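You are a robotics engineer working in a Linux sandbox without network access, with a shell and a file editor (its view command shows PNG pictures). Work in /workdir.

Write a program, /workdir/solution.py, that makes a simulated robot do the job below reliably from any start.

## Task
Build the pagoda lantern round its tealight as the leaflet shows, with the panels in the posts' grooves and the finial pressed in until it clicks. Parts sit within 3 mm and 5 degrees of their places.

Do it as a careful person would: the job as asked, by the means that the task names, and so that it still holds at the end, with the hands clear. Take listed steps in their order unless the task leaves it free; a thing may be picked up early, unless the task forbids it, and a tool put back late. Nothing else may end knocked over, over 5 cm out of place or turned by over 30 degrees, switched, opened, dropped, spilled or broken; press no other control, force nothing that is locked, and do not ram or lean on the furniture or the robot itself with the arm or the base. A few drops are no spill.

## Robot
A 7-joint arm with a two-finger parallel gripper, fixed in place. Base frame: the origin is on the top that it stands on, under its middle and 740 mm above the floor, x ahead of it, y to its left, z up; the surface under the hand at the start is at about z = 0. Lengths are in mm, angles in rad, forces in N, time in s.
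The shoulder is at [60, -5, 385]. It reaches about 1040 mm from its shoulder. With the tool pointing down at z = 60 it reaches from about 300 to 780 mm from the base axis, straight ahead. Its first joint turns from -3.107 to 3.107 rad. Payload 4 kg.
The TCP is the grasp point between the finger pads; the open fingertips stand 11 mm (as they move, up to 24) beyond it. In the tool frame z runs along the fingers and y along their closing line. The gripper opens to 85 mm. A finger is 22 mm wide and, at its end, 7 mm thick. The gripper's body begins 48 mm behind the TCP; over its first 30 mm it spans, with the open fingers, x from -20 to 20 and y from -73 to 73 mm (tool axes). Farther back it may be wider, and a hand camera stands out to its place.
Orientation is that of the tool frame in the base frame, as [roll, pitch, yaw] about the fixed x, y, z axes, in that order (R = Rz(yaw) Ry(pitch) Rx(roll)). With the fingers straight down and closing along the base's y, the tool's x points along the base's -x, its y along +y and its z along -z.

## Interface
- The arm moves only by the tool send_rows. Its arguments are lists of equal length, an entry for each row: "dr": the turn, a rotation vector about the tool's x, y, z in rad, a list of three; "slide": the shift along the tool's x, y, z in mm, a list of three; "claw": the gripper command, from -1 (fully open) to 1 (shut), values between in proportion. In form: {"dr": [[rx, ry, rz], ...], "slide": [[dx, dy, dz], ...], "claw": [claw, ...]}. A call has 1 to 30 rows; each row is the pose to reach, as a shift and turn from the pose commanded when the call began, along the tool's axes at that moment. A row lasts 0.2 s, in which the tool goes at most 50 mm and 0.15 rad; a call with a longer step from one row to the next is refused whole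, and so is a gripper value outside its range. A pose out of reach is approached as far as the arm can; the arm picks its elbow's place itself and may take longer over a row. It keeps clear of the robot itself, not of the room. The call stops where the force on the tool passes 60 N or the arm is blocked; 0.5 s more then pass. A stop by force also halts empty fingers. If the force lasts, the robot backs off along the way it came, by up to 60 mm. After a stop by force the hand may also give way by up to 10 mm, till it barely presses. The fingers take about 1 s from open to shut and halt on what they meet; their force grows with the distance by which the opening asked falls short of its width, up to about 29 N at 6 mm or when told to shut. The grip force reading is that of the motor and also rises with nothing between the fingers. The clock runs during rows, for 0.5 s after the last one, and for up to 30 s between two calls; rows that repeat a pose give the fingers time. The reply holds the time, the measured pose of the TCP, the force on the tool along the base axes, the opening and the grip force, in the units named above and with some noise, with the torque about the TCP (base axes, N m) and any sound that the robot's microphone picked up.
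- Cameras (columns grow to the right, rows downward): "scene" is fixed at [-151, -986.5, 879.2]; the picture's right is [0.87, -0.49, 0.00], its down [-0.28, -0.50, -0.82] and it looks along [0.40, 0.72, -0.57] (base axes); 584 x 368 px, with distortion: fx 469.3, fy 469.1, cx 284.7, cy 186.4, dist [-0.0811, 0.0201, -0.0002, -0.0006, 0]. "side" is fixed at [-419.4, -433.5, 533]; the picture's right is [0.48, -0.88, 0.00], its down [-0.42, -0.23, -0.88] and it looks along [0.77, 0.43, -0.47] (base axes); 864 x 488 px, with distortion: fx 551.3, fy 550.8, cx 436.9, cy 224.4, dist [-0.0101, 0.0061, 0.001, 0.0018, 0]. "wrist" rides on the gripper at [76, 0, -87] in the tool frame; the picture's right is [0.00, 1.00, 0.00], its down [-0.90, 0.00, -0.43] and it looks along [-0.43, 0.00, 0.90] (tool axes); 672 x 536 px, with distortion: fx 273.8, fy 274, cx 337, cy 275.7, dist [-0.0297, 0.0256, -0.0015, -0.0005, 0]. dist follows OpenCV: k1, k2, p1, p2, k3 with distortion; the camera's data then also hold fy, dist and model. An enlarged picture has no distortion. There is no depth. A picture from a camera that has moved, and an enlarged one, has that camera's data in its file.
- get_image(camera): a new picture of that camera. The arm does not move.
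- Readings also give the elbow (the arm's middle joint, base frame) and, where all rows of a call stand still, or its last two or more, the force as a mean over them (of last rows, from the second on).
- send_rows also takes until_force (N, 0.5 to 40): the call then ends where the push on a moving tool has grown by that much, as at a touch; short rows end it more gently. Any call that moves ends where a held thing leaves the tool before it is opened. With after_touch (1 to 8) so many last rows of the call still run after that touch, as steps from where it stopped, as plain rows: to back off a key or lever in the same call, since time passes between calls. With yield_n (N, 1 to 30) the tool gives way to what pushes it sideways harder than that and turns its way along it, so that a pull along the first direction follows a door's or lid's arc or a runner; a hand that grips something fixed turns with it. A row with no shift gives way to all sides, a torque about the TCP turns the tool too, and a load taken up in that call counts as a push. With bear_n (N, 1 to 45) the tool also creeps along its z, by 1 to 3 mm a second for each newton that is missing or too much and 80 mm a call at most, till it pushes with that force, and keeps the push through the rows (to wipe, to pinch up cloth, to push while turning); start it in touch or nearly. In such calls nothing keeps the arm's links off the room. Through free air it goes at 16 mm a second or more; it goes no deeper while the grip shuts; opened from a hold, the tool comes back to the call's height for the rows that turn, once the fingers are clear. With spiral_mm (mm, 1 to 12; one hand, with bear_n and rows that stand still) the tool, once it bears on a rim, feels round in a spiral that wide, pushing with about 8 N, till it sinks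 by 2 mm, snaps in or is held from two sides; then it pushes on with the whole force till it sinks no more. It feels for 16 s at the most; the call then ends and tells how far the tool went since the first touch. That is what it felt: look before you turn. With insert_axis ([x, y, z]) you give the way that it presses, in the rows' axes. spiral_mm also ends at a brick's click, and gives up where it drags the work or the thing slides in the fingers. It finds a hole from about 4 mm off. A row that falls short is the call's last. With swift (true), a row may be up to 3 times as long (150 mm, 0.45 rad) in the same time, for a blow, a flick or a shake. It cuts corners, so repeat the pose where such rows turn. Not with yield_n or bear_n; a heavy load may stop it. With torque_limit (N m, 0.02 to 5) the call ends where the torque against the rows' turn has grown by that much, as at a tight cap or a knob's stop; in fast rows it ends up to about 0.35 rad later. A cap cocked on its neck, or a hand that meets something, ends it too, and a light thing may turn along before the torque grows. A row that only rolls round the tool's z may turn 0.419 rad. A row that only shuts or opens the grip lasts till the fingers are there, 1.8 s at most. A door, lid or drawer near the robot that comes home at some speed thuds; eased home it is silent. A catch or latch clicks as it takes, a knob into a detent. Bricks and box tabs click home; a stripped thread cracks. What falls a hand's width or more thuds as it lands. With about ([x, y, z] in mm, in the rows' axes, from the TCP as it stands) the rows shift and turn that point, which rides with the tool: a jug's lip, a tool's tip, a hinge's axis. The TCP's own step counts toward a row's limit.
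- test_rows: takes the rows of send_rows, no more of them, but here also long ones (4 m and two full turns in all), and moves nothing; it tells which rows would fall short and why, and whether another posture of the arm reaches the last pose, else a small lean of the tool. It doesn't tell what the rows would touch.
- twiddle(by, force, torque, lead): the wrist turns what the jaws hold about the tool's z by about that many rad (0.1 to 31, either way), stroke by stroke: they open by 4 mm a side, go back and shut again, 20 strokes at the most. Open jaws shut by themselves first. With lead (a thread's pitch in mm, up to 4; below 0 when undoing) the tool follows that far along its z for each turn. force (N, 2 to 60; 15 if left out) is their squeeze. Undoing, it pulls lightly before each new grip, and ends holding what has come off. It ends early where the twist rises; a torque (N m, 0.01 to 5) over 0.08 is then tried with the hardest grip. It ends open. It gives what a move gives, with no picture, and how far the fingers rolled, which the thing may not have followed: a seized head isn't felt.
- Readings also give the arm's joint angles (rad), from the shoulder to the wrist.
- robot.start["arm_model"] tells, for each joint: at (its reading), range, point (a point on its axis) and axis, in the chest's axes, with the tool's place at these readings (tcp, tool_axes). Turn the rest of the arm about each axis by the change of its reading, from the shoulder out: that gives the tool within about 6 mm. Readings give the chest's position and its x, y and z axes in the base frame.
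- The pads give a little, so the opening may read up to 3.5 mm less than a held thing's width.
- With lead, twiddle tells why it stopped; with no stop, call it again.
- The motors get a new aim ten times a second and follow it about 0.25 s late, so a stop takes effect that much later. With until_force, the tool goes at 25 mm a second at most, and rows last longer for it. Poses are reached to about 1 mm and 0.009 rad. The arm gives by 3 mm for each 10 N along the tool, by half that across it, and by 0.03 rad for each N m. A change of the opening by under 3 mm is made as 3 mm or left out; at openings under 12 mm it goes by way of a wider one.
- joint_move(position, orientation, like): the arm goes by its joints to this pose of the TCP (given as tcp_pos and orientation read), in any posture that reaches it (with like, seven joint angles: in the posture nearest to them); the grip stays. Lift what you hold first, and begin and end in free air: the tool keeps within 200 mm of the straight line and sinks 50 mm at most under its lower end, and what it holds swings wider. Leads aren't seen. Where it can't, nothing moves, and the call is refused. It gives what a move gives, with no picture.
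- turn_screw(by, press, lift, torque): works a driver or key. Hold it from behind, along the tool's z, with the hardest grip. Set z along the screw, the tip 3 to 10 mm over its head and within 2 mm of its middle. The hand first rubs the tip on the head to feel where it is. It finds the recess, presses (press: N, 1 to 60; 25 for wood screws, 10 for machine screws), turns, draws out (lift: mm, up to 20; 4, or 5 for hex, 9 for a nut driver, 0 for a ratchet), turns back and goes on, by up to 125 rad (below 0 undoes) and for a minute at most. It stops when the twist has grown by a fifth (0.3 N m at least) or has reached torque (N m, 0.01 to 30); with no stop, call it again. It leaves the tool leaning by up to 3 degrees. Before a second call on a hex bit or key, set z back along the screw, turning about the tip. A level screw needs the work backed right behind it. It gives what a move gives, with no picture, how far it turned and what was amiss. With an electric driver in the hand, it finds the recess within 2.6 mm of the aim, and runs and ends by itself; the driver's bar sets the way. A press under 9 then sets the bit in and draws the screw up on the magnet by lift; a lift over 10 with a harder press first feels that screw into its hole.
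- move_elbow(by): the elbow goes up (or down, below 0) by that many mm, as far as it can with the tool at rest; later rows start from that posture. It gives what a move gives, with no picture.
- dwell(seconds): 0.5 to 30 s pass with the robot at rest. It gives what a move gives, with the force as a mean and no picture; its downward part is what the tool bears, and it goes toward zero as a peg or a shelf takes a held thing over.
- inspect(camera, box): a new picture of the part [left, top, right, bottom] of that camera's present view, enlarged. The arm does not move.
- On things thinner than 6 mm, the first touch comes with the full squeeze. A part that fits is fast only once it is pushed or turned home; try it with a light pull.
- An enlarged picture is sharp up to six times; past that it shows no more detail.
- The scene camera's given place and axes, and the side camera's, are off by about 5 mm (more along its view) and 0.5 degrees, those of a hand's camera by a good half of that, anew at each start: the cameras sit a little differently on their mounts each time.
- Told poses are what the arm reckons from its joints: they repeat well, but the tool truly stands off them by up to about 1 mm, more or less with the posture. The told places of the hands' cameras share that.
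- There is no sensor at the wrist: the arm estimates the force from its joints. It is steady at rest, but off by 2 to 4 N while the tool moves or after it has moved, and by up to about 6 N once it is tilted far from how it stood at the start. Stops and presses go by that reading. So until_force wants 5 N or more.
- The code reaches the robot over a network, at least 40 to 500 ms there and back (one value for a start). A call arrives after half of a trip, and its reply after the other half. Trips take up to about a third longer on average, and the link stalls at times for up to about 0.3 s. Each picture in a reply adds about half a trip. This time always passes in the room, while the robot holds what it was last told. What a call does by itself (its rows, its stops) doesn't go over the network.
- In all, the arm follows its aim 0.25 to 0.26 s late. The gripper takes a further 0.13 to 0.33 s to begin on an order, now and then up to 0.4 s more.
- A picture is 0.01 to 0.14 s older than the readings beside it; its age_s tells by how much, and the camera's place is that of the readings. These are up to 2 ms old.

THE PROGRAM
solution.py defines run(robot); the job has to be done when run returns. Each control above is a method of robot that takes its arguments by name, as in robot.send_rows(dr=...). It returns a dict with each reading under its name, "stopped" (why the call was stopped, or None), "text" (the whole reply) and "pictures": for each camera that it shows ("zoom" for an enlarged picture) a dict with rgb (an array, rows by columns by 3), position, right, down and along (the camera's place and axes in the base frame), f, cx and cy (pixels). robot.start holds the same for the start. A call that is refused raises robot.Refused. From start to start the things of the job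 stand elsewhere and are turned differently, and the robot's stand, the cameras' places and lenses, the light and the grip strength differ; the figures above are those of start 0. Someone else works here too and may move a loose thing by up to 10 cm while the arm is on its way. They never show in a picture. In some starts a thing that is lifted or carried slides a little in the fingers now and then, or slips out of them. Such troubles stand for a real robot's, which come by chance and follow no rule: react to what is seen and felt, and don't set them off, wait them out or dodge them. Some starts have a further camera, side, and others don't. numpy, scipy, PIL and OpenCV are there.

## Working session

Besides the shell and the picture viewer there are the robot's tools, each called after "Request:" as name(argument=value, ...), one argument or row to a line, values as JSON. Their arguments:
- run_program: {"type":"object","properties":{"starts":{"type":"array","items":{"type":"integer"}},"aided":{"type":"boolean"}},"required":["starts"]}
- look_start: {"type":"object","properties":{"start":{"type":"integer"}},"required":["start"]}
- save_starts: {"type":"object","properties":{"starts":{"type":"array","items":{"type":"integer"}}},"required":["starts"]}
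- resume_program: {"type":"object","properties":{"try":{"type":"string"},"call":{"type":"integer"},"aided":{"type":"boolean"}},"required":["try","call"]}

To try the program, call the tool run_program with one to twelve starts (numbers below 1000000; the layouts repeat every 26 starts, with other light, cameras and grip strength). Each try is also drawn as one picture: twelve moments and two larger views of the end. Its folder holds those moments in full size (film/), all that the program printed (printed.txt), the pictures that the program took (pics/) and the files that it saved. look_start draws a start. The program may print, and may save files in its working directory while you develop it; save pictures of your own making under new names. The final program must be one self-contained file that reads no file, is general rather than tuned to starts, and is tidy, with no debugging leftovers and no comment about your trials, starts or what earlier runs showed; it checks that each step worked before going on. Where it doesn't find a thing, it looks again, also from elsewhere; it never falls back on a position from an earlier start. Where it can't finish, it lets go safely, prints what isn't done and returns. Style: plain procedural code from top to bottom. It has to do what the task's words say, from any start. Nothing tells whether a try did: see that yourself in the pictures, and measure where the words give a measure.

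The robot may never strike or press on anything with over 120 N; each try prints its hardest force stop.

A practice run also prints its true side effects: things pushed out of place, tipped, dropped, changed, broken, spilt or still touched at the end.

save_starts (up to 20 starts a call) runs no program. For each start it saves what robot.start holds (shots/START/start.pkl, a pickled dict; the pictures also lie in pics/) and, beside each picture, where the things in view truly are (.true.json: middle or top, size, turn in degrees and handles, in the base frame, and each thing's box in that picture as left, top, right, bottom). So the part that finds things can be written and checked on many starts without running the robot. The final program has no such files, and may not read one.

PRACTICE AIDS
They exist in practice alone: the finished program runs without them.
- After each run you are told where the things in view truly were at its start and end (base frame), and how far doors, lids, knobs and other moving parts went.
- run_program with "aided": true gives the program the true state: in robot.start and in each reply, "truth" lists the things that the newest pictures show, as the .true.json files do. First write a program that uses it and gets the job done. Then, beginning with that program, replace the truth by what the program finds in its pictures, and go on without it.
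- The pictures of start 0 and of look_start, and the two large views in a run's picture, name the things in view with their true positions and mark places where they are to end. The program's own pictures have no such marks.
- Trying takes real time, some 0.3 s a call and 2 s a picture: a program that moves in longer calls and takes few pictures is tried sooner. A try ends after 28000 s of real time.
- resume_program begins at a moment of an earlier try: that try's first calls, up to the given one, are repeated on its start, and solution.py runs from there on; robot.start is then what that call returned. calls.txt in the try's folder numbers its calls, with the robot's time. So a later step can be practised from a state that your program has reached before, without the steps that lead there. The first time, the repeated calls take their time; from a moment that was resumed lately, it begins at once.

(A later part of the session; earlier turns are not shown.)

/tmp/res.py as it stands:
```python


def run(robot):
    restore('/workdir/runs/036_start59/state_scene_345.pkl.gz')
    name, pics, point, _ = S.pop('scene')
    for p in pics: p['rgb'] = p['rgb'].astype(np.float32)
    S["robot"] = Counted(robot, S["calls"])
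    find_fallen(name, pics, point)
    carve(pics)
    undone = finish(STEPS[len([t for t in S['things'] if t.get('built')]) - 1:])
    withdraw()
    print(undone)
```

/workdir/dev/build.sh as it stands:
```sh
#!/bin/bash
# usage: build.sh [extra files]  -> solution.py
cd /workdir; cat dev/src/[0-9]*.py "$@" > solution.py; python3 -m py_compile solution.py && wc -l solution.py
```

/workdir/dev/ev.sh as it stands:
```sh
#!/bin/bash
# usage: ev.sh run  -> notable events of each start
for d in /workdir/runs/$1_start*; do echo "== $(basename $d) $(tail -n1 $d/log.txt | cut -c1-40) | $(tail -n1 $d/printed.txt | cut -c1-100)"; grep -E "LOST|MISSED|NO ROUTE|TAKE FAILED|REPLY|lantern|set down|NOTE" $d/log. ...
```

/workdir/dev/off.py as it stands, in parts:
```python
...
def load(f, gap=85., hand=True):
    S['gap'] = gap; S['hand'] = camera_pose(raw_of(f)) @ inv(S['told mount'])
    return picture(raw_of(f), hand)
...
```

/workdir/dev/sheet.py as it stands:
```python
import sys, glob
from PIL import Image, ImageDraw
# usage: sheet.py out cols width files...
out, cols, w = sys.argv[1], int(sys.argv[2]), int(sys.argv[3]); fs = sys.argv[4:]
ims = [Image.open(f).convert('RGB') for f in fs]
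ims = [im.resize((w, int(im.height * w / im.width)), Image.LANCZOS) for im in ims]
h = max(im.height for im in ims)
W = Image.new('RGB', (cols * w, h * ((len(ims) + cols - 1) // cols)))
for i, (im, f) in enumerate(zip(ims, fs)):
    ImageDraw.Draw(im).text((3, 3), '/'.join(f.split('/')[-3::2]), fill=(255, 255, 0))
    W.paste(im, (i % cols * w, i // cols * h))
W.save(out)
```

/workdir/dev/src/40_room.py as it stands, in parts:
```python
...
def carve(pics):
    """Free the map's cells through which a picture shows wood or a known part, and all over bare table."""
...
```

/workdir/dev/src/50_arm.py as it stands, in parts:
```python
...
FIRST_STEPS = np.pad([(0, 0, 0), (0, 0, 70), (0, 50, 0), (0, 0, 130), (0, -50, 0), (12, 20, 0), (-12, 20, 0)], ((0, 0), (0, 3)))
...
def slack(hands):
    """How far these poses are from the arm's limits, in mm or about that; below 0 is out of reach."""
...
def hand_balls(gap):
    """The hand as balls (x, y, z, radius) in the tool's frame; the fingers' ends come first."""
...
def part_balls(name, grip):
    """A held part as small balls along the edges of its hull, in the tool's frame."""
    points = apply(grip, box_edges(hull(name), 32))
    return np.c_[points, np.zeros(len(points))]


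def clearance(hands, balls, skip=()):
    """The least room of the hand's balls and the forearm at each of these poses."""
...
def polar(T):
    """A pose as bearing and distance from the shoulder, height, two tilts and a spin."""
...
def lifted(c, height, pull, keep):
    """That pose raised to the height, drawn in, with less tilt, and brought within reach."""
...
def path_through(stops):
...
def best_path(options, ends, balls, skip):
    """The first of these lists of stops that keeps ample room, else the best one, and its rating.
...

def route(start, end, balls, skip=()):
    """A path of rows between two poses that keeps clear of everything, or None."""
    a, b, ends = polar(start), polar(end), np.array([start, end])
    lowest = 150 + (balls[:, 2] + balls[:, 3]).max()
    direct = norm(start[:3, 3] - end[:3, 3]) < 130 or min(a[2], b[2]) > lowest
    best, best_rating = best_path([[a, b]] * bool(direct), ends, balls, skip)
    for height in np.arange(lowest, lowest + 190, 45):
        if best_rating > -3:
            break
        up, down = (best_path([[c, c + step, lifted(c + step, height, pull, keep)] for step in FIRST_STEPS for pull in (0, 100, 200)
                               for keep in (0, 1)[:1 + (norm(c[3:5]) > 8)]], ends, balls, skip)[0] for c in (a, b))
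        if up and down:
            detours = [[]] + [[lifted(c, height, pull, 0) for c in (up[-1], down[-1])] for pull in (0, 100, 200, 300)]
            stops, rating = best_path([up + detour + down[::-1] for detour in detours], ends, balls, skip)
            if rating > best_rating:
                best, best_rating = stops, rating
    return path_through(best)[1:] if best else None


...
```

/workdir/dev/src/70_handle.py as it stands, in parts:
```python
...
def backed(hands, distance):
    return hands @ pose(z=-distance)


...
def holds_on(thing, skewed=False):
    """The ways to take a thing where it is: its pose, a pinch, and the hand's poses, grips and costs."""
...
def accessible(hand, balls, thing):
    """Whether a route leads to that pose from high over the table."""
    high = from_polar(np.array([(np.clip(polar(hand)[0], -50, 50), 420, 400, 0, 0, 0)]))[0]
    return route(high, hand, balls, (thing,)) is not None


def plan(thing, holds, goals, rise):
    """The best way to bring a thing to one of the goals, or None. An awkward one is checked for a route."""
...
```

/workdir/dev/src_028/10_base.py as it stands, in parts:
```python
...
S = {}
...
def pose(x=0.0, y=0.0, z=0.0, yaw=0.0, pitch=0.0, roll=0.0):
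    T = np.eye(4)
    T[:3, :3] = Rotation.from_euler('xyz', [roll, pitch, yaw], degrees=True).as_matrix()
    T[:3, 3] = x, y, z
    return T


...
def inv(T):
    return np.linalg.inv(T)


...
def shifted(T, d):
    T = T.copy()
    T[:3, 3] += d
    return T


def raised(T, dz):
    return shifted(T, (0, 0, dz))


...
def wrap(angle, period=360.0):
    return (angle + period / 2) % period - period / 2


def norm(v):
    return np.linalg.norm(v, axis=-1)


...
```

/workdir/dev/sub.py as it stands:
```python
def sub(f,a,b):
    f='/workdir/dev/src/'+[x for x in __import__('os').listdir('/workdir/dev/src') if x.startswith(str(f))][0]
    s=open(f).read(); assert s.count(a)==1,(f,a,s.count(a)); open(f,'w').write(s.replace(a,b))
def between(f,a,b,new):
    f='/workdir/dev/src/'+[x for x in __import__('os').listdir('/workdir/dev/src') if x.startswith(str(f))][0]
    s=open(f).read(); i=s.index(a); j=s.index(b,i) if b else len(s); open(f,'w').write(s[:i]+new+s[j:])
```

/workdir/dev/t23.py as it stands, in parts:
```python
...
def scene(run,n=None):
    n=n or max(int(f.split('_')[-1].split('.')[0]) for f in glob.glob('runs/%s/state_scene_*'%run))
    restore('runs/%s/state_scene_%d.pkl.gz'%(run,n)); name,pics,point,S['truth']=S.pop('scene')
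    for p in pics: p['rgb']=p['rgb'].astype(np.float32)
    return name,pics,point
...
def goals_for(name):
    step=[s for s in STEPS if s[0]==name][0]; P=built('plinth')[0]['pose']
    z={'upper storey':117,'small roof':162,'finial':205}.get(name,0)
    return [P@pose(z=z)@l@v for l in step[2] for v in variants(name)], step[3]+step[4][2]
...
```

```bash
cd /workdir && sed 's/  */ /g' runs/037_start59/log.txt | cut -c1-200 | tail -n +9 | head -30; cat runs/037_start59/joints.txt | head -20
```

```text
[345 866 8] FOUND small roof [231.53 77.7 7.13 -14.95 -0.21 104.75] 14.95 0.9 [228.67 76.91 26.84] true None
[345 866 8] plan small roof cost 56.22 pick [ 20. 173. 59. 63. -14. -86.] place [ 25. 291. 287. 63. -9. -98.]
[349 884 9] take small roof [232.36 77.47 8.22 -15.69 -0.49 104.76] moved [-0.44 -1. 0.86] 0.89 true None
[353 895 9] gap 23.9 41.1 [-0.48 0.17 0.07]
[354 897 17] NO ROUTE to place [ 20. 166. 83. 63. -14. -86.]
346 send_rows [328.  75. 172.] [ 0.4   0.39  0.29  2.39 -0.51  0.4  -1.18] 33.6 0.0
347 send_rows [348. -35. 173.] [ 0.14  0.41  0.34  2.34 -0.33  0.43 -0.88] 33.6 0.0
348 send_rows [228.  15.  80.] [-1.04  1.26 -0.16  2.1  -0.43  0.87  0.23] 33.6 0.1
350 send_rows [228.  15.  80.] [-1.05  1.27 -0.16  2.1  -0.43  0.88  0.24] 33.6 0.1
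351 send_rows [222.  59.  60.] [-1.03  1.36 -0.22  2.17 -0.49  0.7   0.29] 33.6 0.0
352 send_rows [222.  59.  60.] [-1.03  1.36 -0.22  2.17 -0.49  0.7   0.29] 23.9 41.0
353 send_rows [222.  59.  60.] [-1.03  1.36 -0.22  2.17 -0.49  0.7   0.29] 23.9 41.1
354 send_rows [216.  57.  83.] [-1.04  1.3  -0.21  2.22 -0.49  0.72  0.29] 23.9 41.1
355 send_rows [216.  57.  60.] [-1.04  1.36 -0.2   2.18 -0.48  0.7   0.3 ] 23.9 41.0
356 send_rows [216.  57.  60.] [-1.04  1.36 -0.2   2.18 -0.48  0.7   0.3 ] 34.0 0.0
357 send_rows [220.  25.  75.] [-1.05  1.29 -0.16  2.13 -0.44  0.83  0.27] 34.0 0.0
358 send_rows [456.  60. 440.] [ 0.25  0.21  0.13  1.51 -0.03  1.42  0.03] 34.0 0.0
```

```bash
cd /workdir && cat > dev/t27.py <<'E'
exec(open('/workdir/dev/t23.py').read().split("for run,n in")[0])
def log(*a): pass
name,pics,point=scene('036_start59',345)
th=pickle.load(open('/tmp/th59.pkl','rb')); S['things'].append(th); carve(pics)
goals,rise=goals_for(name); W=plan(th,holds_on(th),goals,rise)
grip=inv(W.pick)@W.pose; start=shifted(W.pick,24*W.pose[:3,2]); balls=np.vstack([hand_balls(24),part_balls(name,grip)])
end=raised(goals[W.goal],27)@inv(grip)
print(polar(start).round(),clearance(start[None],balls,(th,)),slack(start[None]))
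for d in (20,40,60,90,120,160):
    h=backed(start[None],d); print(d,polar(h[0]).round(),clearance(h,balls,(th,)).round(),slack(h).round())
for st in FIRST_STEPS:
    h=path_through([polar(start),polar(start)+st+1e-3]); print(st[:3],clearance(h,balls,(th,)).round(),slack(h).round())
t=time.time(); r=route(start,end,balls,(th,)); print(r is not None,time.time()-t)
if r is not None: print(np.array([polar(h) for h in r[::3]]).round(),clearance(r,balls,(th,)).round())
print(accessible(end,balls,th))
E
python3 dev/t27.py | cut -c1-200
```

```text
[ 20. 166.  82.  63. -14. -86.] [0.69] [64.79]
20 [ 14. 163.  91.  65.  -8. -80.] [10.] [69.]
40 [  8. 162.  99.  65.  -0. -74.] [12.] [74.]
60 [  1. 163. 108.  65.   7. -67.] [14.] [80.]
90 [ -8. 168. 121.  63.  17. -58.] [20.] [85.]
120 [-16. 177. 133.  59.  26. -50.] [18.] [83.]
160 [-26. 195. 150.  54.  36. -40.] [40.] [71.]
[0 0 0] [1. 1.] [65. 65.]
[ 0  0 70] [ 1. -2.  3. -4.] [65. 67. 63. 55.]
[ 0 50  0] [ 1. -4. -6.] [65. 69. 74.]
[  0   0 130] [ 1. -2.  5. -4.  5. 31.] [65. 67. 61. 52. 45. 40.]
[  0 -50   0] [  1.   9. -14.] [65. 61. 57.]
[12 20  0] [  1.  -9. -11. -19. -25.] [65. 66. 67. 67. 68.]
[-12  20   0] [ 1.  1. -1. -4. -6.] [65. 66. 67. 67. 68.]
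False 2.327451229095459
True
```

```bash
cd /workdir && cat > /tmp/e.py <<'E'
exec(open('/workdir/dev/sub.py').read())
sub('50',"""def route(start, end, balls, skip=()):""","""def ways_up(T, height):
    \"\"\"Lists of stops that lead from a pose up to the height, with a first step aside or back along the fingers.\"\"\"
    c = polar(T)
    back = [polar(T @ pose(z=-distance)) - c for distance in (70, 160)]
    steps = np.vstack([FIRST_STEPS, [np.r_[d[:5], wrap(d[5])] for d in back]])
    return [[c, c + step, lifted(c + step, height, pull, keep)] for step in steps for pull in (0, 100, 200)
            for keep in (0, 1)[:1 + (norm(c[3:5]) > 8)]]


def route(start, end, balls, skip=()):""")
sub('50',"""        up, down = (best_path([[c, c + step, lifted(c + step, height, pull, keep)] for step in FIRST_STEPS for pull in (0, 100, 200)
                               for keep in (0, 1)[:1 + (norm(c[3:5]) > 8)]], ends, balls, skip)[0] for c in (a, b))
""","""        up, down = (best_path(ways_up(T, height), ends, balls, skip)[0] for T in ends)
""")
E
python3 /tmp/e.py; python3 dev/t27.py | tail -n 22 | cut -c1-200; dev/build.sh /tmp/res.py
```

```text
[ 20. 166.  82.  63. -14. -86.] [0.69] [64.79]
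20 [ 14. 163.  91.  65.  -8. -80.] [10.] [69.]
40 [  8. 162.  99.  65.  -0. -74.] [12.] [74.]
60 [  1. 163. 108.  65.   7. -67.] [14.] [80.]
90 [ -8. 168. 121.  63.  17. -58.] [20.] [85.]
120 [-16. 177. 133.  59.  26. -50.] [18.] [83.]
160 [-26. 195. 150.  54.  36. -40.] [40.] [71.]
[0 0 0] [1. 1.] [65. 65.]
[ 0  0 70] [ 1. -2.  3. -4.] [65. 67. 63. 55.]
[ 0 50  0] [ 1. -4. -6.] [65. 69. 74.]
[  0   0 130] [ 1. -2.  5. -4.  5. 31.] [65. 67. 61. 52. 45. 40.]
[  0 -50   0] [  1.   9. -14.] [65. 61. 57.]
[12 20  0] [  1.  -9. -11. -19. -25.] [65. 66. 67. 67. 68.]
[-12  20   0] [ 1.  1. -1. -4. -6.] [65. 66. 67. 67. 68.]
False 3.0350186824798584
True
2102 solution.py
```

Request:
resume_program(
  try="036_start59",
  call=345,
)

```text
start 59: the program ran to its end; ended at 944 s after 13 calls; force stops 0; side effects: none; picture: runs/038_start59/film.png
truly, at the start (base frame, mm): lantern plinth middle [320.0, 136.0, 12.0], turned -164.0 degrees; battery tealight middle [537.0, -82.0, 17.0], turned 12.0 degrees; grooved post middle [345.0, 451.0, 66.0], turned -90.0 degrees; fretwork panel middle [185.0, 436.0, 57.0], turned -90.0 degrees; grooved post middle [345.0, 397.0, 66.0], turned -90.0 degrees; fretwork panel middle [185.0, 324.0, 57.0], turned -90.0 degrees; grooved post middle [345.0, 343.0, 66.0], turned -90.0 degrees; fretwork panel middle [265.0, 436.0, 57.0], turned -90.0 degrees; grooved post middle [345.0, 289.0, 66.0], turned -90.0 degrees; fretwork panel middle [265.0, 324.0, 57.0], turned -90.0 degrees; large roof middle [138.0, -227.0, 27.0], turned -53.0 degrees; upper storey middle [329.0, -170.0, 25.0], turned 64.0 degrees; small roof middle [414.0, -445.0, 23.0], turned -105.0 degrees; brass finial middle [432.0, -93.0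, 10.0], turned 16.0 degrees
truly, at the end (base frame, mm): lantern plinth middle [320.0, 136.0, 12.0], turned -164.0 degrees; battery tealight middle [320.0, 136.0, 35.0], turned -84.0 degrees; grooved post middle [290.0, 81.0, 66.0], turned -164.0 degrees; fretwork panel middle [333.0, 93.0, 73.0], turned -164.0 degrees; grooved post middle [375.0, 106.0, 66.0], turned 108.0 degrees; fretwork panel middle [278.0, 123.0, 73.0], turned -73.0 degrees; grooved post middle [266.0, 166.0, 66.0], turned -164.0 degrees; grooved post middle [350.0, 191.0, 66.0], turned -74.0 degrees; fretwork panel middle [308.0, 179.0, 73.0], turned -164.0 degrees; large roof middle [321.0, 135.0, 144.0], turned 106.0 degrees; upper storey middle [321.0, 136.0, 187.0], turned -164.0 degrees; small roof middle [221.0, 75.0, 29.0], turned -165.0 degrees; brass finial middle [432.0, -93.0, 10.0], turned 16.0 degrees
not in place: small roof, finial
```

```bash
cd /workdir && cat >> dev/t27.py <<'E'
ends=np.array([start,end]); lowest=150+(balls[:,2]+balls[:,3]).max(); print('lowest',lowest,clearance(ends,balls,(th,)))
for h in (lowest,lowest+90):
    print([best_path(ways_up(T,h),ends,balls,(th,))[1] for T in ends])
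    for st in ways_up(start,h)[-12:]:
        H=path_through(st); print(np.round(st[1]),np.round(st[2]),clearance(H,balls,(th,)).round().astype(int),slack(H).round().astype(int).min())
E
python3 dev/t27.py | tail -n 27 | cut -c1-220
```

```text
lowest 230.68309943730844 [ 0.69 19.37]
[np.float64(-10.21501233358614), np.float64(-3.3086422490669065e-11)]
[ -2. 164. 112.  64.  10. -64.] [ -2. 292. 231.   0.   0. -64.] [ 1  5  7  9  8 10 12 13 15  4  5 14 19 15 20 31 40 40 40] 35
[ -2. 164. 112.  64.  10. -64.] [ -2. 234. 231.  64.  10. -64.] [ 1  5  7  9  8 10 12 13 15  2 -5  1 16 36] 65
[ -2. 164. 112.  64.  10. -64.] [ -2. 292. 231.   0.   0. -64.] [ 1  5  7  9  8 10 12 13 15  4  5 14 19 15 20 31 40 40 40] 35
[ -2. 164. 112.  64.  10. -64.] [ -2. 234. 231.  64.  10. -64.] [ 1  5  7  9  8 10 12 13 15  2 -5  1 16 36] 65
[ -2. 164. 112.  64.  10. -64.] [ -2. 292. 231.   0.   0. -64.] [ 1  5  7  9  8 10 12 13 15  4  5 14 19 15 20 31 40 40 40] 35
[ -2. 164. 112.  64.  10. -64.] [ -2. 234. 231.  64.  10. -64.] [ 1  5  7  9  8 10 12 13 15  2 -5  1 16 36] 65
[-26. 195. 150.  54.  36. -40.] [-26. 292. 231.   0.   0. -40.] [ 1  5  3  1  0  3  0  1  7 17 27 24 25 30 37 40 40 40 40 40 40 40 40 40 40 40] 35
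[-26. 195. 150.  54.  36. -40.] [-26. 195. 231.  54.  36. -40.] [ 1  5  3  1  0  3  0  1  7 17 27 24 25 30 37 40 40 40 40] 56
[-26. 195. 150.  54.  36. -40.] [-26. 292. 231.   0.   0. -40.] [ 1  5  3  1  0  3  0  1  7 17 27 24 25 30 37 40 40 40 40 40 40 40 40 40 40 40] 35
[-26. 195. 150.  54.  36. -40.] [-26. 108. 231.  54.  36. -40.] [  1   5   3   1   0   3   0   1   7  17  27  24  25  30  37  40  35  27   7 -12] 65
[-26. 195. 150.  54.  36. -40.] [-26. 292. 231.   0.   0. -40.] [ 1  5  3  1  0  3  0  1  7 17 27 24 25 30 37 40 40 40 40 40 40 40 40 40 40 40] 35
[-26. 195. 150.  54.  36. -40.] [-26. 108. 231.  54.  36. -40.] [  1   5   3   1   0   3   0   1   7  17  27  24  25  30  37  40  35  27   7 -12] 65
[-inf, np.float64(-3.3086422490669065e-11)]
[ -2. 164. 112.  64.  10. -64.] [ -2. 330. 321.   0.   0. -64.] [ 1  5  7  9  8 10 12 13 15  0  3 -3  5 23 40 40 40 40 40] 16
[ -2. 164. 112.  64.  10. -64.] [ -2. 234. 321.  64.  10. -64.] [ 1  5  7  9  8 10 12 13 15  1 -3 16 35 40 40 40] 45
[ -2. 164. 112.  64.  10. -64.] [ -2. 330. 321.   0.   0. -64.] [ 1  5  7  9  8 10 12 13 15  0  3 -3  5 23 40 40 40 40 40] 16
[ -2. 164. 112.  64.  10. -64.] [ -2. 234. 321.  64.  10. -64.] [ 1  5  7  9  8 10 12 13 15  1 -3 16 35 40 40 40] 45
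[ -2. 164. 112.  64.  10. -64.] [ -2. 330. 321.   0.   0. -64.] [ 1  5  7  9  8 10 12 13 15  0  3 -3  5 23 40 40 40 40 40] 16
[ -2. 164. 112.  64.  10. -64.] [ -2. 234. 321.  64.  10. -64.] [ 1  5  7  9  8 10 12 13 15  1 -3 16 35 40 40 40] 45
[-26. 195. 150.  54.  36. -40.] [-26. 330. 321.   0.   0. -40.] [ 1  5  3  1  0  3  0  1  7 17 27 24 25 30 37 40 40 40 40 40 40 40 40 40 40 40] 16
[-26. 195. 150.  54.  36. -40.] [-26. 195. 321.  54.  36. -40.] [ 1  5  3  1  0  3  0  1  7 17 27 24 25 30 37 40 40 40 40 40 40 40] 35
[-26. 195. 150.  54.  36. -40.] [-26. 330. 321.   0.   0. -40.] [ 1  5  3  1  0  3  0  1  7 17 27 24 25 30 37 40 40 40 40 40 40 40 40 40 40 40] 16
[-26. 195. 150.  54.  36. -40.] [-26. 108. 321.  54.  36. -40.] [  1   5   3   1   0   3   0   1   7  17  27  24  25  30  37  40  39  40  27  13   0 -12] 47
[-26. 195. 150.  54.  36. -40.] [-26. 330. 321.   0.   0. -40.] [ 1  5  3  1  0  3  0  1  7 17 27 24 25 30 37 40 40 40 40 40 40 40 40 40 40 40] 16
[-26. 195. 150.  54.  36. -40.] [-26. 108. 321.  54.  36. -40.] [  1   5   3   1   0   3   0   1   7  17  27  24  25  30  37  40  39  40  27  13   0 -12] 47
```

```bash
cd /workdir && cat > /tmp/e.py <<'E'
exec(open('/workdir/dev/sub.py').read())
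between('50',"def ways_up(","def route(",'''def ways_up(T, height):
    """Lists of stops that lead from a pose up to the height, with a first step aside or back along the fingers."""
    c = polar(T)
    back = np.array([polar(T @ pose(z=-distance)) for distance in (0, 50, 100, 160)])
    back[:, 5] = np.unwrap(back[:, 5], period=360)
    starts = [[c, c + step] for step in FIRST_STEPS] + [list(back[:count]) for count in (2, 3, 4)]
    return [stops + [lifted(stops[-1], height, pull, keep)] for stops in starts for pull in (0, 100, 200)
            for keep in (0, 1)[:1 + (norm(c[3:5]) > 8)]]


''')
E
python3 /tmp/e.py; python3 dev/t27.py | sed -n '15,40p' | cut -c1-200
```

```text
True 2.143606185913086
[[ 18. 166.  86.  64. -12. -84.]
 [ 10. 164.  97.  64.  -3. -76.]
 [  2. 164. 108.  64.   7. -67.]
 [ -8. 169. 121.  62.  17. -58.]
 [-17. 180. 135.  59.  27. -49.]
 [-26. 195. 150.  54.  36. -40.]
 [-26. 235. 201.  38.  25. -40.]
 [-26. 276. 252.  22.  14. -40.]
 [-26. 316. 304.   5.   4. -40.]
 [-23. 328. 321.  -3.   1. -34.]
 [-20. 326. 321.  -7.   2. -26.]
 [-16. 323. 321. -11.   3. -18.]
 [-12. 321. 321. -16.   4. -10.]
 [ -8. 319. 321. -20.   5.  -2.]
 [ -4. 316. 321. -24.   6.   6.]
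 [  0. 314. 321. -29.   7.  14.]
 [  4. 311. 321. -33.   8.  22.]
 [  8. 309. 321. -37.   9.  30.]
 [ 12. 307. 321. -42.  10.  38.]
 [ 16. 304. 321. -46.  11.  46.]
 [ 20. 302. 321. -50.  12.  54.]
 [ 24. 299. 321. -55.  13.  63.]
 [ 28. 297. 321. -59.  15.  71.]
 [ 30. 296. 304. -62.  15.  76.]] [ 5.  8.  9.  9. 11. 13. 13. 14. 15. 19. 23. 19. 19. 25. 35. 40. 40. 40. 40. 40. 40. 40. 40. 40. 40. 40. 40. 40. 40. 40. 40. 40. 40. 40. 40. 40. 40. 40. 40. 40. 40. 4
 40. 40. 40. 40. 40. 40. 40. 40. 40. 40. 40. 40. 40. 40. 40. 40. 40. 40. 40. 40. 40. 40. 40. 40. 40. 40. 40. 36. 19.]
```

```bash
cd /workdir && dev/build.sh /tmp/res.py
```

```text
2103 solution.py
```

Request:
resume_program(
  try="036_start59",
  call=345,
)

```text
start 59: the program ran to its end; ended at 1027 s after 54 calls; force stops 0; side effects: none; picture: runs/039_start59/film.png
truly, at the start (base frame, mm): lantern plinth middle [320.0, 136.0, 12.0], turned -164.0 degrees; battery tealight middle [537.0, -82.0, 17.0], turned 12.0 degrees; grooved post middle [345.0, 451.0, 66.0], turned -90.0 degrees; fretwork panel middle [185.0, 436.0, 57.0], turned -90.0 degrees; grooved post middle [345.0, 397.0, 66.0], turned -90.0 degrees; fretwork panel middle [185.0, 324.0, 57.0], turned -90.0 degrees; grooved post middle [345.0, 343.0, 66.0], turned -90.0 degrees; fretwork panel middle [265.0, 436.0, 57.0], turned -90.0 degrees; grooved post middle [345.0, 289.0, 66.0], turned -90.0 degrees; fretwork panel middle [265.0, 324.0, 57.0], turned -90.0 degrees; large roof middle [138.0, -227.0, 27.0], turned -53.0 degrees; upper storey middle [329.0, -170.0, 25.0], turned 64.0 degrees; small roof middle [414.0, -445.0, 23.0], turned -105.0 degrees; brass finial middle [432.0, -93.0, 10.0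], turned 16.0 degrees
truly, at the end (base frame, mm): lantern plinth middle [320.0, 136.0, 12.0], turned -164.0 degrees; battery tealight middle [320.0, 136.0, 35.0], turned -84.0 degrees; grooved post middle [290.0, 81.0, 66.0], turned -164.0 degrees; fretwork panel middle [332.0, 93.0, 73.0], turned -164.0 degrees; grooved post middle [375.0, 106.0, 66.0], turned 107.0 degrees; fretwork panel middle [278.0, 123.0, 73.0], turned -73.0 degrees; grooved post middle [266.0, 166.0, 66.0], turned -164.0 degrees; grooved post middle [350.0, 191.0, 66.0], turned -74.0 degrees; fretwork panel middle [307.0, 178.0, 73.0], turned -164.0 degrees; large roof middle [321.0, 135.0, 144.0], turned 106.0 degrees; upper storey middle [321.0, 136.0, 187.0], turned -164.0 degrees; small roof middle [321.0, 135.0, 228.0], turned -164.0 degrees; brass finial middle [321.0, 135.0, 264.0], turned 92.0 degrees; leaflet middle [551.0, 366.0, 133.0], turned -92.0 degrees
None
```

```bash
cd /workdir && dev/build.sh && cp solution.py dev/good_040.py
```

```text
2091 solution.py
```

Request:
run_program(
  starts=[67,68,70,71,73,74,76,77],
)

```text
start 67: the program ran to its end; ended at 1030 s after 383 calls; force stops 0; side effects: none; picture: runs/040_start67/film.png
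truly, at the start (base frame, mm): lantern plinth middle [356.0, 182.0, 12.0], turned -46.0 degrees; battery tealight middle [137.0, 176.0, 17.0], turned -94.0 degrees; grooved post middle [345.0, 551.0, 66.0], turned -90.0 degrees; fretwork panel middle [185.0, 536.0, 57.0], turned -90.0 degrees; grooved post middle [345.0, 497.0, 66.0], turned -90.0 degrees; fretwork panel middle [185.0, 424.0, 57.0], turned -90.0 degrees; grooved post middle [345.0, 443.0, 66.0], turned -90.0 degrees; fretwork panel middle [265.0, 536.0, 57.0], turned -90.0 degrees; grooved post middle [345.0, 389.0, 66.0], turned -90.0 degrees; fretwork panel middle [265.0, 424.0, 57.0], turned -90.0 degrees; large roof middle [223.0, -125.0, 27.0], turned -89.0 degrees; upper storey middle [211.0, 18.0, 25.0], turned -43.0 degrees; small roof middle [159.0, -329.0, 23.0], turned -114.0 degrees; brass finial middle [334.0, -286.0, 10.0], turned 112.0 degrees
truly, at the end (base frame, mm): lantern plinth middle [357.0, 182.0, 12.0], turned -46.0 degrees; battery tealight middle [357.0, 182.0, 35.0], turned -162.0 degrees; grooved post middle [419.0, 181.0, 66.0], turned -136.0 degrees; fretwork panel middle [326.0, 213.0, 73.0], turned -135.0 degrees; grooved post middle [358.0, 244.0, 66.0], turned -136.0 degrees; fretwork panel middle [388.0, 213.0, 73.0], turned 134.0 degrees; grooved post middle [295.0, 182.0, 66.0], turned -136.0 degrees; fretwork panel middle [388.0, 151.0, 73.0], turned -135.0 degrees; grooved post middle [356.0, 120.0, 66.0], turned -136.0 degrees; fretwork panel middle [325.0, 151.0, 73.0], turned 134.0 degrees; large roof middle [356.0, 183.0, 144.0], turned -136.0 degrees; upper storey middle [357.0, 184.0, 187.0], turned -46.0 degrees; small roof middle [357.0, 184.0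, 228.0], turned 44.0 degrees; brass finial middle [357.0, 184.0, 264.0], turned 149.0 degrees
The lantern is built and the finial clicked.

start 68: the program ran to its end; ended at 917 s after 376 calls; force stops 0; side effects: none; picture: runs/040_start68/film.png
truly, at the start (base frame, mm): lantern plinth middle [238.0, 196.0, 12.0], turned -155.0 degrees; battery tealight middle [290.0, -141.0, 17.0], turned 40.0 degrees; grooved post middle [669.0, 252.0, 66.0], turned -135.0 degrees; fretwork panel middle [545.0, 354.0, 57.0], turned -135.0 degrees; grooved post middle [631.0, 214.0, 66.0], turned -135.0 degrees; fretwork panel middle [466.0, 275.0, 57.0], turned -135.0 degrees; grooved post middle [593.0, 175.0, 66.0], turned -135.0 degrees; fretwork panel middle [602.0, 298.0, 57.0], turned -135.0 degrees; grooved post middle [554.0, 137.0, 66.0], turned -135.0 degrees; fretwork panel middle [523.0, 218.0, 57.0], turned -135.0 degrees; large roof middle [443.0, 35.0, 27.0], turned 154.0 degrees; upper storey middle [148.0, -156.0, 25.0], turned -17.0 degrees; small roof middle [-2.0, -280.0, 23.0], turned -161.0 degrees; brass finial middle [265.0, -270.0, 10.0], turned -135.0 degrees
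truly, at the end (base frame, mm): lantern plinth middle [238.0, 196.0, 12.0], turned -155.0 degrees; battery tealight middle [237.0, 195.0, 35.0], turned 110.0 degrees; grooved post middle [179.0, 217.0, 66.0], turned 115.0 degrees; fretwork panel middle [218.0, 236.0, 73.0], turned -155.0 degrees; grooved post middle [216.0, 137.0, 66.0], turned 115.0 degrees; fretwork panel middle [277.0, 214.0, 73.0], turned -65.0 degrees; grooved post middle [259.0, 254.0, 66.0], turned -155.0 degrees; fretwork panel middle [197.0, 177.0, 73.0], turned 115.0 degrees; grooved post middle [296.0, 174.0, 66.0], turned -155.0 degrees; fretwork panel middle [255.0, 156.0, 73.0], turned -155.0 degrees; large roof middle [238.0, 195.0, 144.0], turned -155.0 degrees; upper storey middle [237.0, 195.0, 187.0], turned 25.0 degrees; small roof middle [238.0, 195.0, 228.0], turned -65.0 degrees; brass finial middle [238.0, 195.0, 264.0], turned -5.0 degrees
The lantern is built and the finial clicked.

start 70: the program ran to its end; ended at 862 s after 381 calls; force stops 0; side effects: none; picture: runs/040_start70/film.png
truly, at the start (base frame, mm): lantern plinth middle [358.0, -9.0, 12.0], turned 88.0 degrees; battery tealight middle [416.0, -126.0, 17.0], turned -18.0 degrees; grooved post middle [345.0, 351.0, 66.0], turned -90.0 degrees; fretwork panel middle [185.0, 336.0, 57.0], turned -90.0 degrees; grooved post middle [345.0, 297.0, 66.0], turned -90.0 degrees; fretwork panel middle [185.0, 224.0, 57.0], turned -90.0 degrees; grooved post middle [345.0, 243.0, 66.0], turned -90.0 degrees; fretwork panel middle [265.0, 336.0, 57.0], turned -90.0 degrees; grooved post middle [345.0, 189.0, 66.0], turned -90.0 degrees; fretwork panel middle [265.0, 224.0, 57.0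], turned -90.0 degrees; large roof middle [118.0, -244.0, 27.0], turned -93.0 degrees; upper storey middle [530.0, -296.0, 25.0], turned -82.0 degrees; small roof middle [259.0, -507.0, 23.0], turned 31.0 degrees; brass finial middle [272.0, -168.0, 10.0], turned -122.0 degrees; leaflet middle [529.0, 368.0, 133.0], turned -104.0 degrees
truly, at the end (base frame, mm): lantern plinth middle [358.0, -9.0, 12.0], turned 88.0 degrees; battery tealight middle [358.0, -9.0, 35.0], turned 3.0 degrees; grooved post middle [401.0, -55.0, 66.0], turned 89.0 degrees; fretwork panel middle [361.0, 35.0, 73.0], turned 178.0 degrees; grooved post middle [316.0, 36.0, 66.0], turned 88.0 degrees; fretwork panel middle [315.0, -8.0, 73.0], turned -92.0 degrees; fretwork panel middle [357.0, -54.0, 73.0], turned 178.0 degrees; grooved post middle [313.0, -52.0, 66.0], turned -2.0 degrees; fretwork panel middle [402.0, -11.0, 73.0], turned -93.0 degrees; large roof middle [359.0, -10.0, 144.0], turned -2.0 degrees; upper storey middle [359.0, -10.0, 187.0], turned -92.0 degrees; small roof middle [359.0, -10.0, 228.0], turned 88.0 degrees; brass finial middle [359.0, -10.0, 264.0], turned 99.0 degrees
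The lantern is built and the finial clicked.

start 71: the program ran to its end; ended at 866 s after 360 calls; force stops 0; side effects: none; picture: runs/040_start71/film.png
truly, at the start (base frame, mm): lantern plinth middle [282.0, 183.0, 12.0], turned 166.0 degrees; battery tealight middle [433.0, -373.0, 17.0], turned -120.0 degrees; grooved post middle [295.0, 551.0, 66.0], turned -90.0 degrees; fretwork panel middle [135.0, 536.0, 57.0], turned -90.0 degrees; grooved post middle [295.0, 497.0, 66.0], turned -90.0 degrees; fretwork panel middle [135.0, 424.0, 57.0], turned -90.0 degrees; grooved post middle [295.0, 443.0, 66.0], turned -90.0 degrees; fretwork panel middle [215.0, 536.0, 57.0], turned -90.0 degrees; grooved post middle [295.0, 389.0, 66.0], turned -90.0 degrees; fretwork panel middle [215.0, 424.0, 57.0], turned -90.0 degrees; large roof middle [231.0, -40.0, 27.0], turned -63.0 degrees; upper storey middle [471.0, -203.0, 25.0], turned -179.0 degrees; small roof middle [75.0, -326.0, 23.0], turned -129.0 degrees; brass finial middle [383.0, -71.0, 10.0], turned -117.0 degrees
truly, at the end (base frame, mm): lantern plinth middle [282.0, 183.0, 12.0], turned 166.0 degrees; battery tealight middle [283.0, 183.0, 35.0], turned 1.0 degrees; grooved post middle [336.0, 215.0, 66.0], turned -104.0 degrees; fretwork panel middle [293.0, 226.0, 73.0], turned 166.0 degrees; grooved post middle [229.0, 151.0, 66.0], turned -104.0 degrees; fretwork panel middle [325.0, 172.0, 73.0], turned -104.0 degrees; grooved post middle [315.0, 130.0, 66.0], turned 166.0 degrees; fretwork panel middle [272.0, 140.0, 73.0], turned 166.0 degrees; grooved post middle [250.0, 236.0, 66.0], turned -104.0 degrees; fretwork panel middle [240.0, 193.0, 73.0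], turned -104.0 degrees; large roof middle [283.0, 182.0, 144.0], turned -14.0 degrees; upper storey middle [283.0, 182.0, 187.0], turned -104.0 degrees; small roof middle [283.0, 182.0, 228.0], turned 76.0 degrees; brass finial middle [283.0, 182.0, 264.0], turned 107.0 degrees
The lantern is built and the finial clicked.

start 73: the program ran to its end; ended at 874 s after 377 calls; force stops 0; side effects: none; picture: runs/040_start73/film.png
truly, at the start (base frame, mm): lantern plinth middle [412.0, 248.0, 12.0], turned 164.0 degrees; battery tealight middle [311.0, -203.0, 17.0], turned -49.0 degrees; grooved post middle [775.0, 287.0, 66.0], turned -135.0 degrees; fretwork panel middle [651.0, 390.0, 57.0], turned -135.0 degrees; grooved post middle [737.0, 249.0, 66.0], turned -135.0 degrees; fretwork panel middle [572.0, 310.0, 57.0], turned -135.0 degrees; grooved post middle [699.0, 211.0, 66.0], turned -135.0 degrees; fretwork panel middle [708.0, 333.0, 57.0], turned -135.0 degrees; grooved post middle [660.0, 173.0, 66.0], turned -135.0 degrees; fretwork panel middle [629.0, 254.0, 57.0], turned -135.0 degrees; large roof middle [525.0, -132.0, 27.0], turned 46.0 degrees; upper storey middle [453.0, -265.0, 25.0], turned -178.0 degrees; small roof middle [141.0, -335.0, 23.0], turned -147.0 degrees; brass finial middle [267.0, -161.0, 10.0], turned -137.0 degrees; leaflet middle [795.0, 68.0, 133.0], turned -136.0 degrees
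truly, at the end (base frame, mm): lantern plinth middle [412.0, 248.0, 12.0], turned 164.0 degrees; battery tealight middle [413.0, 248.0, 35.0], turned 25.0 degrees; grooved post middle [442.0, 194.0, 66.0], turned -17.0 degrees; fretwork panel middle [400.0, 206.0, 73.0], turned -17.0 degrees; grooved post middle [467.0, 278.0, 66.0], turned 163.0 degrees; fretwork panel middle [455.0, 235.0, 73.0], turned -106.0 degrees; grooved post middle [358.0, 219.0, 66.0], turned 163.0 degrees; fretwork panel middle [370.0, 260.0, 73.0], turned 74.0 degrees; grooved post middle [383.0, 303.0, 66.0], turned 163.0 degrees; fretwork panel middle [425.0, 290.0, 73.0], turned 164.0 degrees; large roof middle [412.0, 249.0, 144.0], turned 164.0 degrees; upper storey middle [413.0, 249.0, 187.0], turned -107.0 degrees; small roof middle [413.0, 249.0, 228.0], turned -15.0 degrees; brass finial middle [413.0, 249.0, 264.0], turned -45.0 degrees
The lantern is built and the finial clicked.

start 74: the program ran to its end; ended at 960 s after 437 calls; force stops 0; side effects: none; picture: runs/040_start74/film.png
truly, at the start (base frame, mm): lantern plinth middle [375.0, 54.0, 12.0], turned -129.0 degrees; battery tealight middle [314.0, -60.0, 17.0], turned 178.0 degrees; grooved post middle [669.0, 181.0, 66.0], turned -135.0 degrees; fretwork panel middle [545.0, 284.0, 57.0], turned -135.0 degrees; grooved post middle [631.0, 143.0, 66.0], turned -135.0 degrees; fretwork panel middle [466.0, 204.0, 57.0], turned -135.0 degrees; grooved post middle [593.0, 105.0, 66.0], turned -135.0 degrees; fretwork panel middle [602.0, 227.0, 57.0], turned -135.0 degrees; grooved post middle [554.0, 66.0, 66.0], turned -135.0 degrees; fretwork panel middle [523.0, 148.0, 57.0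], turned -135.0 degrees; large roof middle [289.0, -207.0, 27.0], turned 45.0 degrees; upper storey middle [363.0, -404.0, 25.0], turned 28.0 degrees; small roof middle [57.0, -440.0, 23.0], turned 51.0 degrees; brass finial middle [180.0, -281.0, 10.0], turned -26.0 degrees
truly, at the end (base frame, mm): lantern plinth middle [375.0, 54.0, 12.0], turned -129.0 degrees; battery tealight middle [375.0, 54.0, 35.0], turned -154.0 degrees; grooved post middle [437.0, 60.0, 66.0], turned 141.0 degrees; fretwork panel middle [403.0, 88.0, 73.0], turned 140.0 degrees; grooved post middle [381.0, -8.0, 66.0], turned 50.0 degrees; fretwork panel middle [409.0, 26.0, 73.0], turned -130.0 degrees; grooved post middle [313.0, 48.0, 66.0], turned 141.0 degrees; fretwork panel middle [341.0, 82.0, 73.0], turned -129.0 degrees; grooved post middle [369.0, 116.0, 66.0], turned 141.0 degrees; fretwork panel middle [347.0, 20.0, 73.0], turned 141.0 degrees; large roof middle [375.0, 55.0, 144.0], turned 140.0 degrees; upper storey middle [376.0, 55.0, 187.0], turned 140.0 degrees; small roof middle [375.0, 55.0, 228.0], turned 140.0 degrees; brass finial middle [375.0, 55.0, 264.0], turned 110.0 degrees; leaflet middle [689.0, -49.0, 133.0], turned -123.0 degrees
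The lantern is built and the finial clicked.

start 76: the program ran to its end; ended at 820 s after 369 calls; force stops 0; side effects: none; picture: runs/040_start76/film.png
truly, at the start (base frame, mm): lantern plinth middle [512.0, 59.0, 12.0], turned -162.0 degrees; battery tealight middle [344.0, -34.0, 17.0], turned 2.0 degrees; grooved post middle [570.0, -351.0, 66.0], turned 135.0 degrees; fretwork panel middle [672.0, -227.0, 57.0], turned 135.0 degrees; grooved post middle [532.0, -313.0, 66.0], turned 135.0 degrees; fretwork panel middle [593.0, -148.0, 57.0], turned 135.0 degrees; grooved post middle [494.0, -274.0, 66.0], turned 135.0 degrees; fretwork panel middle [616.0, -284.0, 57.0], turned 135.0 degrees; grooved post middle [455.0, -236.0, 66.0], turned 135.0 degrees; fretwork panel middle [537.0, -204.0, 57.0], turned 135.0 degrees; large roof middle [203.0, 227.0, 27.0], turned 134.0 degrees; upper storey middle [199.0, -105.0, 25.0], turned -170.0 degrees; small roof middle [103.0, 431.0, 23.0], turned 106.0 degrees; brass finial middle [304.0, 151.0, 10.0], turned -117.0 degrees
truly, at the end (base frame, mm): lantern plinth middle [512.0, 59.0, 12.0], turned -162.0 degrees; battery tealight middle [512.0, 59.0, 35.0], turned 20.0 degrees; grooved post middle [457.0, 87.0, 66.0], turned -162.0 degrees; fretwork panel middle [471.0, 45.0, 73.0], turned 108.0 degrees; grooved post middle [568.0, 31.0, 66.0], turned -162.0 degrees; fretwork panel middle [555.0, 72.0, 73.0], turned 108.0 degrees; grooved post middle [540.0, 114.0, 66.0], turned -162.0 degrees; fretwork panel middle [526.0, 17.0, 73.0], turned -162.0 degrees; grooved post middle [484.0, 3.0, 66.0], turned -162.0 degrees; fretwork panel middle [498.0, 100.0, 73.0],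 turned -162.0 degrees; large roof middle [513.0, 59.0, 144.0], turned -162.0 degrees; upper storey middle [513.0, 59.0, 187.0], turned 108.0 degrees; small roof middle [514.0, 59.0, 228.0], turned 18.0 degrees; brass finial middle [514.0, 59.0, 264.0], turned 121.0 degrees
The lantern is built and the finial clicked.

start 77: the program ran to its end; ended at 776 s after 347 calls; force stops 0; side effects: none; picture: runs/040_start77/film.png
truly, at the start (base frame, mm): lantern plinth middle [271.0, 291.0, 12.0], turned -66.0 degrees; battery tealight middle [274.0, -126.0, 17.0], turned 172.0 degrees; grooved post middle [345.0, 651.0, 66.0], turned -90.0 degrees; fretwork panel middle [185.0, 636.0, 57.0], turned -90.0 degrees; grooved post middle [345.0, 597.0, 66.0], turned -90.0 degrees; fretwork panel middle [185.0, 524.0, 57.0], turned -90.0 degrees; grooved post middle [345.0, 543.0, 66.0], turned -90.0 degrees; fretwork panel middle [265.0, 636.0, 57.0], turned -90.0 degrees; grooved post middle [345.0, 489.0, 66.0], turned -90.0 degrees; fretwork panel middle [265.0, 524.0, 57.0], turned -90.0 degrees; large roof middle [200.0, -1.0, 27.0], turned -91.0 degrees; upper storey middle [404.0, 42.0, 25.0], turned 110.0 degrees; small roof middle [138.0, -237.0, 23.0], turned -80.0 degrees; brass finial middle [309.0, 152.0, 10.0], turned -146.0 degrees
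truly, at the end (base frame, mm): lantern plinth middle [271.0, 291.0, 12.0], turned -66.0 degrees; battery tealight middle [270.0, 291.0, 35.0], turned -119.0 degrees; grooved post middle [249.0, 233.0, 66.0], turned 114.0 degrees; fretwork panel middle [253.0, 331.0, 73.0], turned -156.0 degrees; grooved post middle [329.0, 268.0, 66.0], turned -156.0 degrees; fretwork panel middle [311.0, 309.0, 73.0], turned -66.0 degrees; grooved post middle [293.0, 349.0, 66.0], turned -156.0 degrees; fretwork panel middle [231.0, 273.0, 73.0], turned -66.0 degrees; grooved post middle [213.0, 313.0, 66.0], turned -156.0 degrees; fretwork panel middle [289.0, 250.0, 73.0], turned -156.0 degrees; large roof middle [270.0, 290.0, 144.0], turned -66.0 degrees; upper storey middle [269.0, 290.0, 187.0], turned 114.0 degrees; small roof middle [269.0, 290.0, 228.0], turned 24.0 degrees; brass finial middle [269.0, 290.0, 264.0], turned -6.0 degrees
The lantern is built and the finial clicked.
```

```bash
cd /workdir; W=130 dev/ev.sh 040 8; ls runs/040_start67/film | tail -4; python3 dev/sheet.py out/a.png 4 340 $(for s in 67 68 70 71 73 74 76 77; do ls runs/040_start$s/film/*.png | sort | tail -n 3 | head -n 1; done)
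```

```text
== 040_start67 [383 1030 69] END rss 429 | The lantern is built and the finial clicked.
[213 574 49] MISSED post 15.03 
[351 948 67] NO ROUTE to pick [-50. 381. 194. 20. -15. 54.]
== 040_start68 [376 917 64] END rss 427 | The lantern is built and the finial clicked.
== 040_start70 [381 862 64] END rss 436 | The lantern is built and the finial clicked.
[274 618 52] MISSED panel 103.55 feeling
[280 631 53] MISSED panel 98.33 
== 040_start71 [360 866 65] END rss 423 | The lantern is built and the finial clicked.
[149 352 39] MISSED post 15.67 
[326 784 62] set down 0.6
== 040_start73 [377 874 66] END rss 422 | The lantern is built and the finial clicked.
[173 383 43] MISSED post 15.15 
[235 530 51] MISSED panel 99.33 feeling
== 040_start74 [437 960 71] END rss 428 | The lantern is built and the finial clicked.
[142 301 36] MISSED post 15.85 feeling
[251 551 50] MISSED panel 99.24 feeling
[293 648 56] MISSED large roof 5.17 
[299 660 57] MISSED large roof 6.88 
[305 672 58] MISSED large roof 7.07 
[311 684 58] MISSED large roof 6.86 
[317 696 59] MISSED large roof 7.06 
[323 708 60] MISSED large roof 6.98 
== 040_start76 [369 820 64] END rss 415 | The lantern is built and the finial clicked.
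[157 343 40] MISSED post 15.2 feeling
[197 426 45] MISSED post 17.2 feeling
== 040_start77 [347 776 64] END rss 422 | The lantern is built and the finial clicked.
08_594s.png
09_825s.png
10_917s.png
11_1030s.png
```

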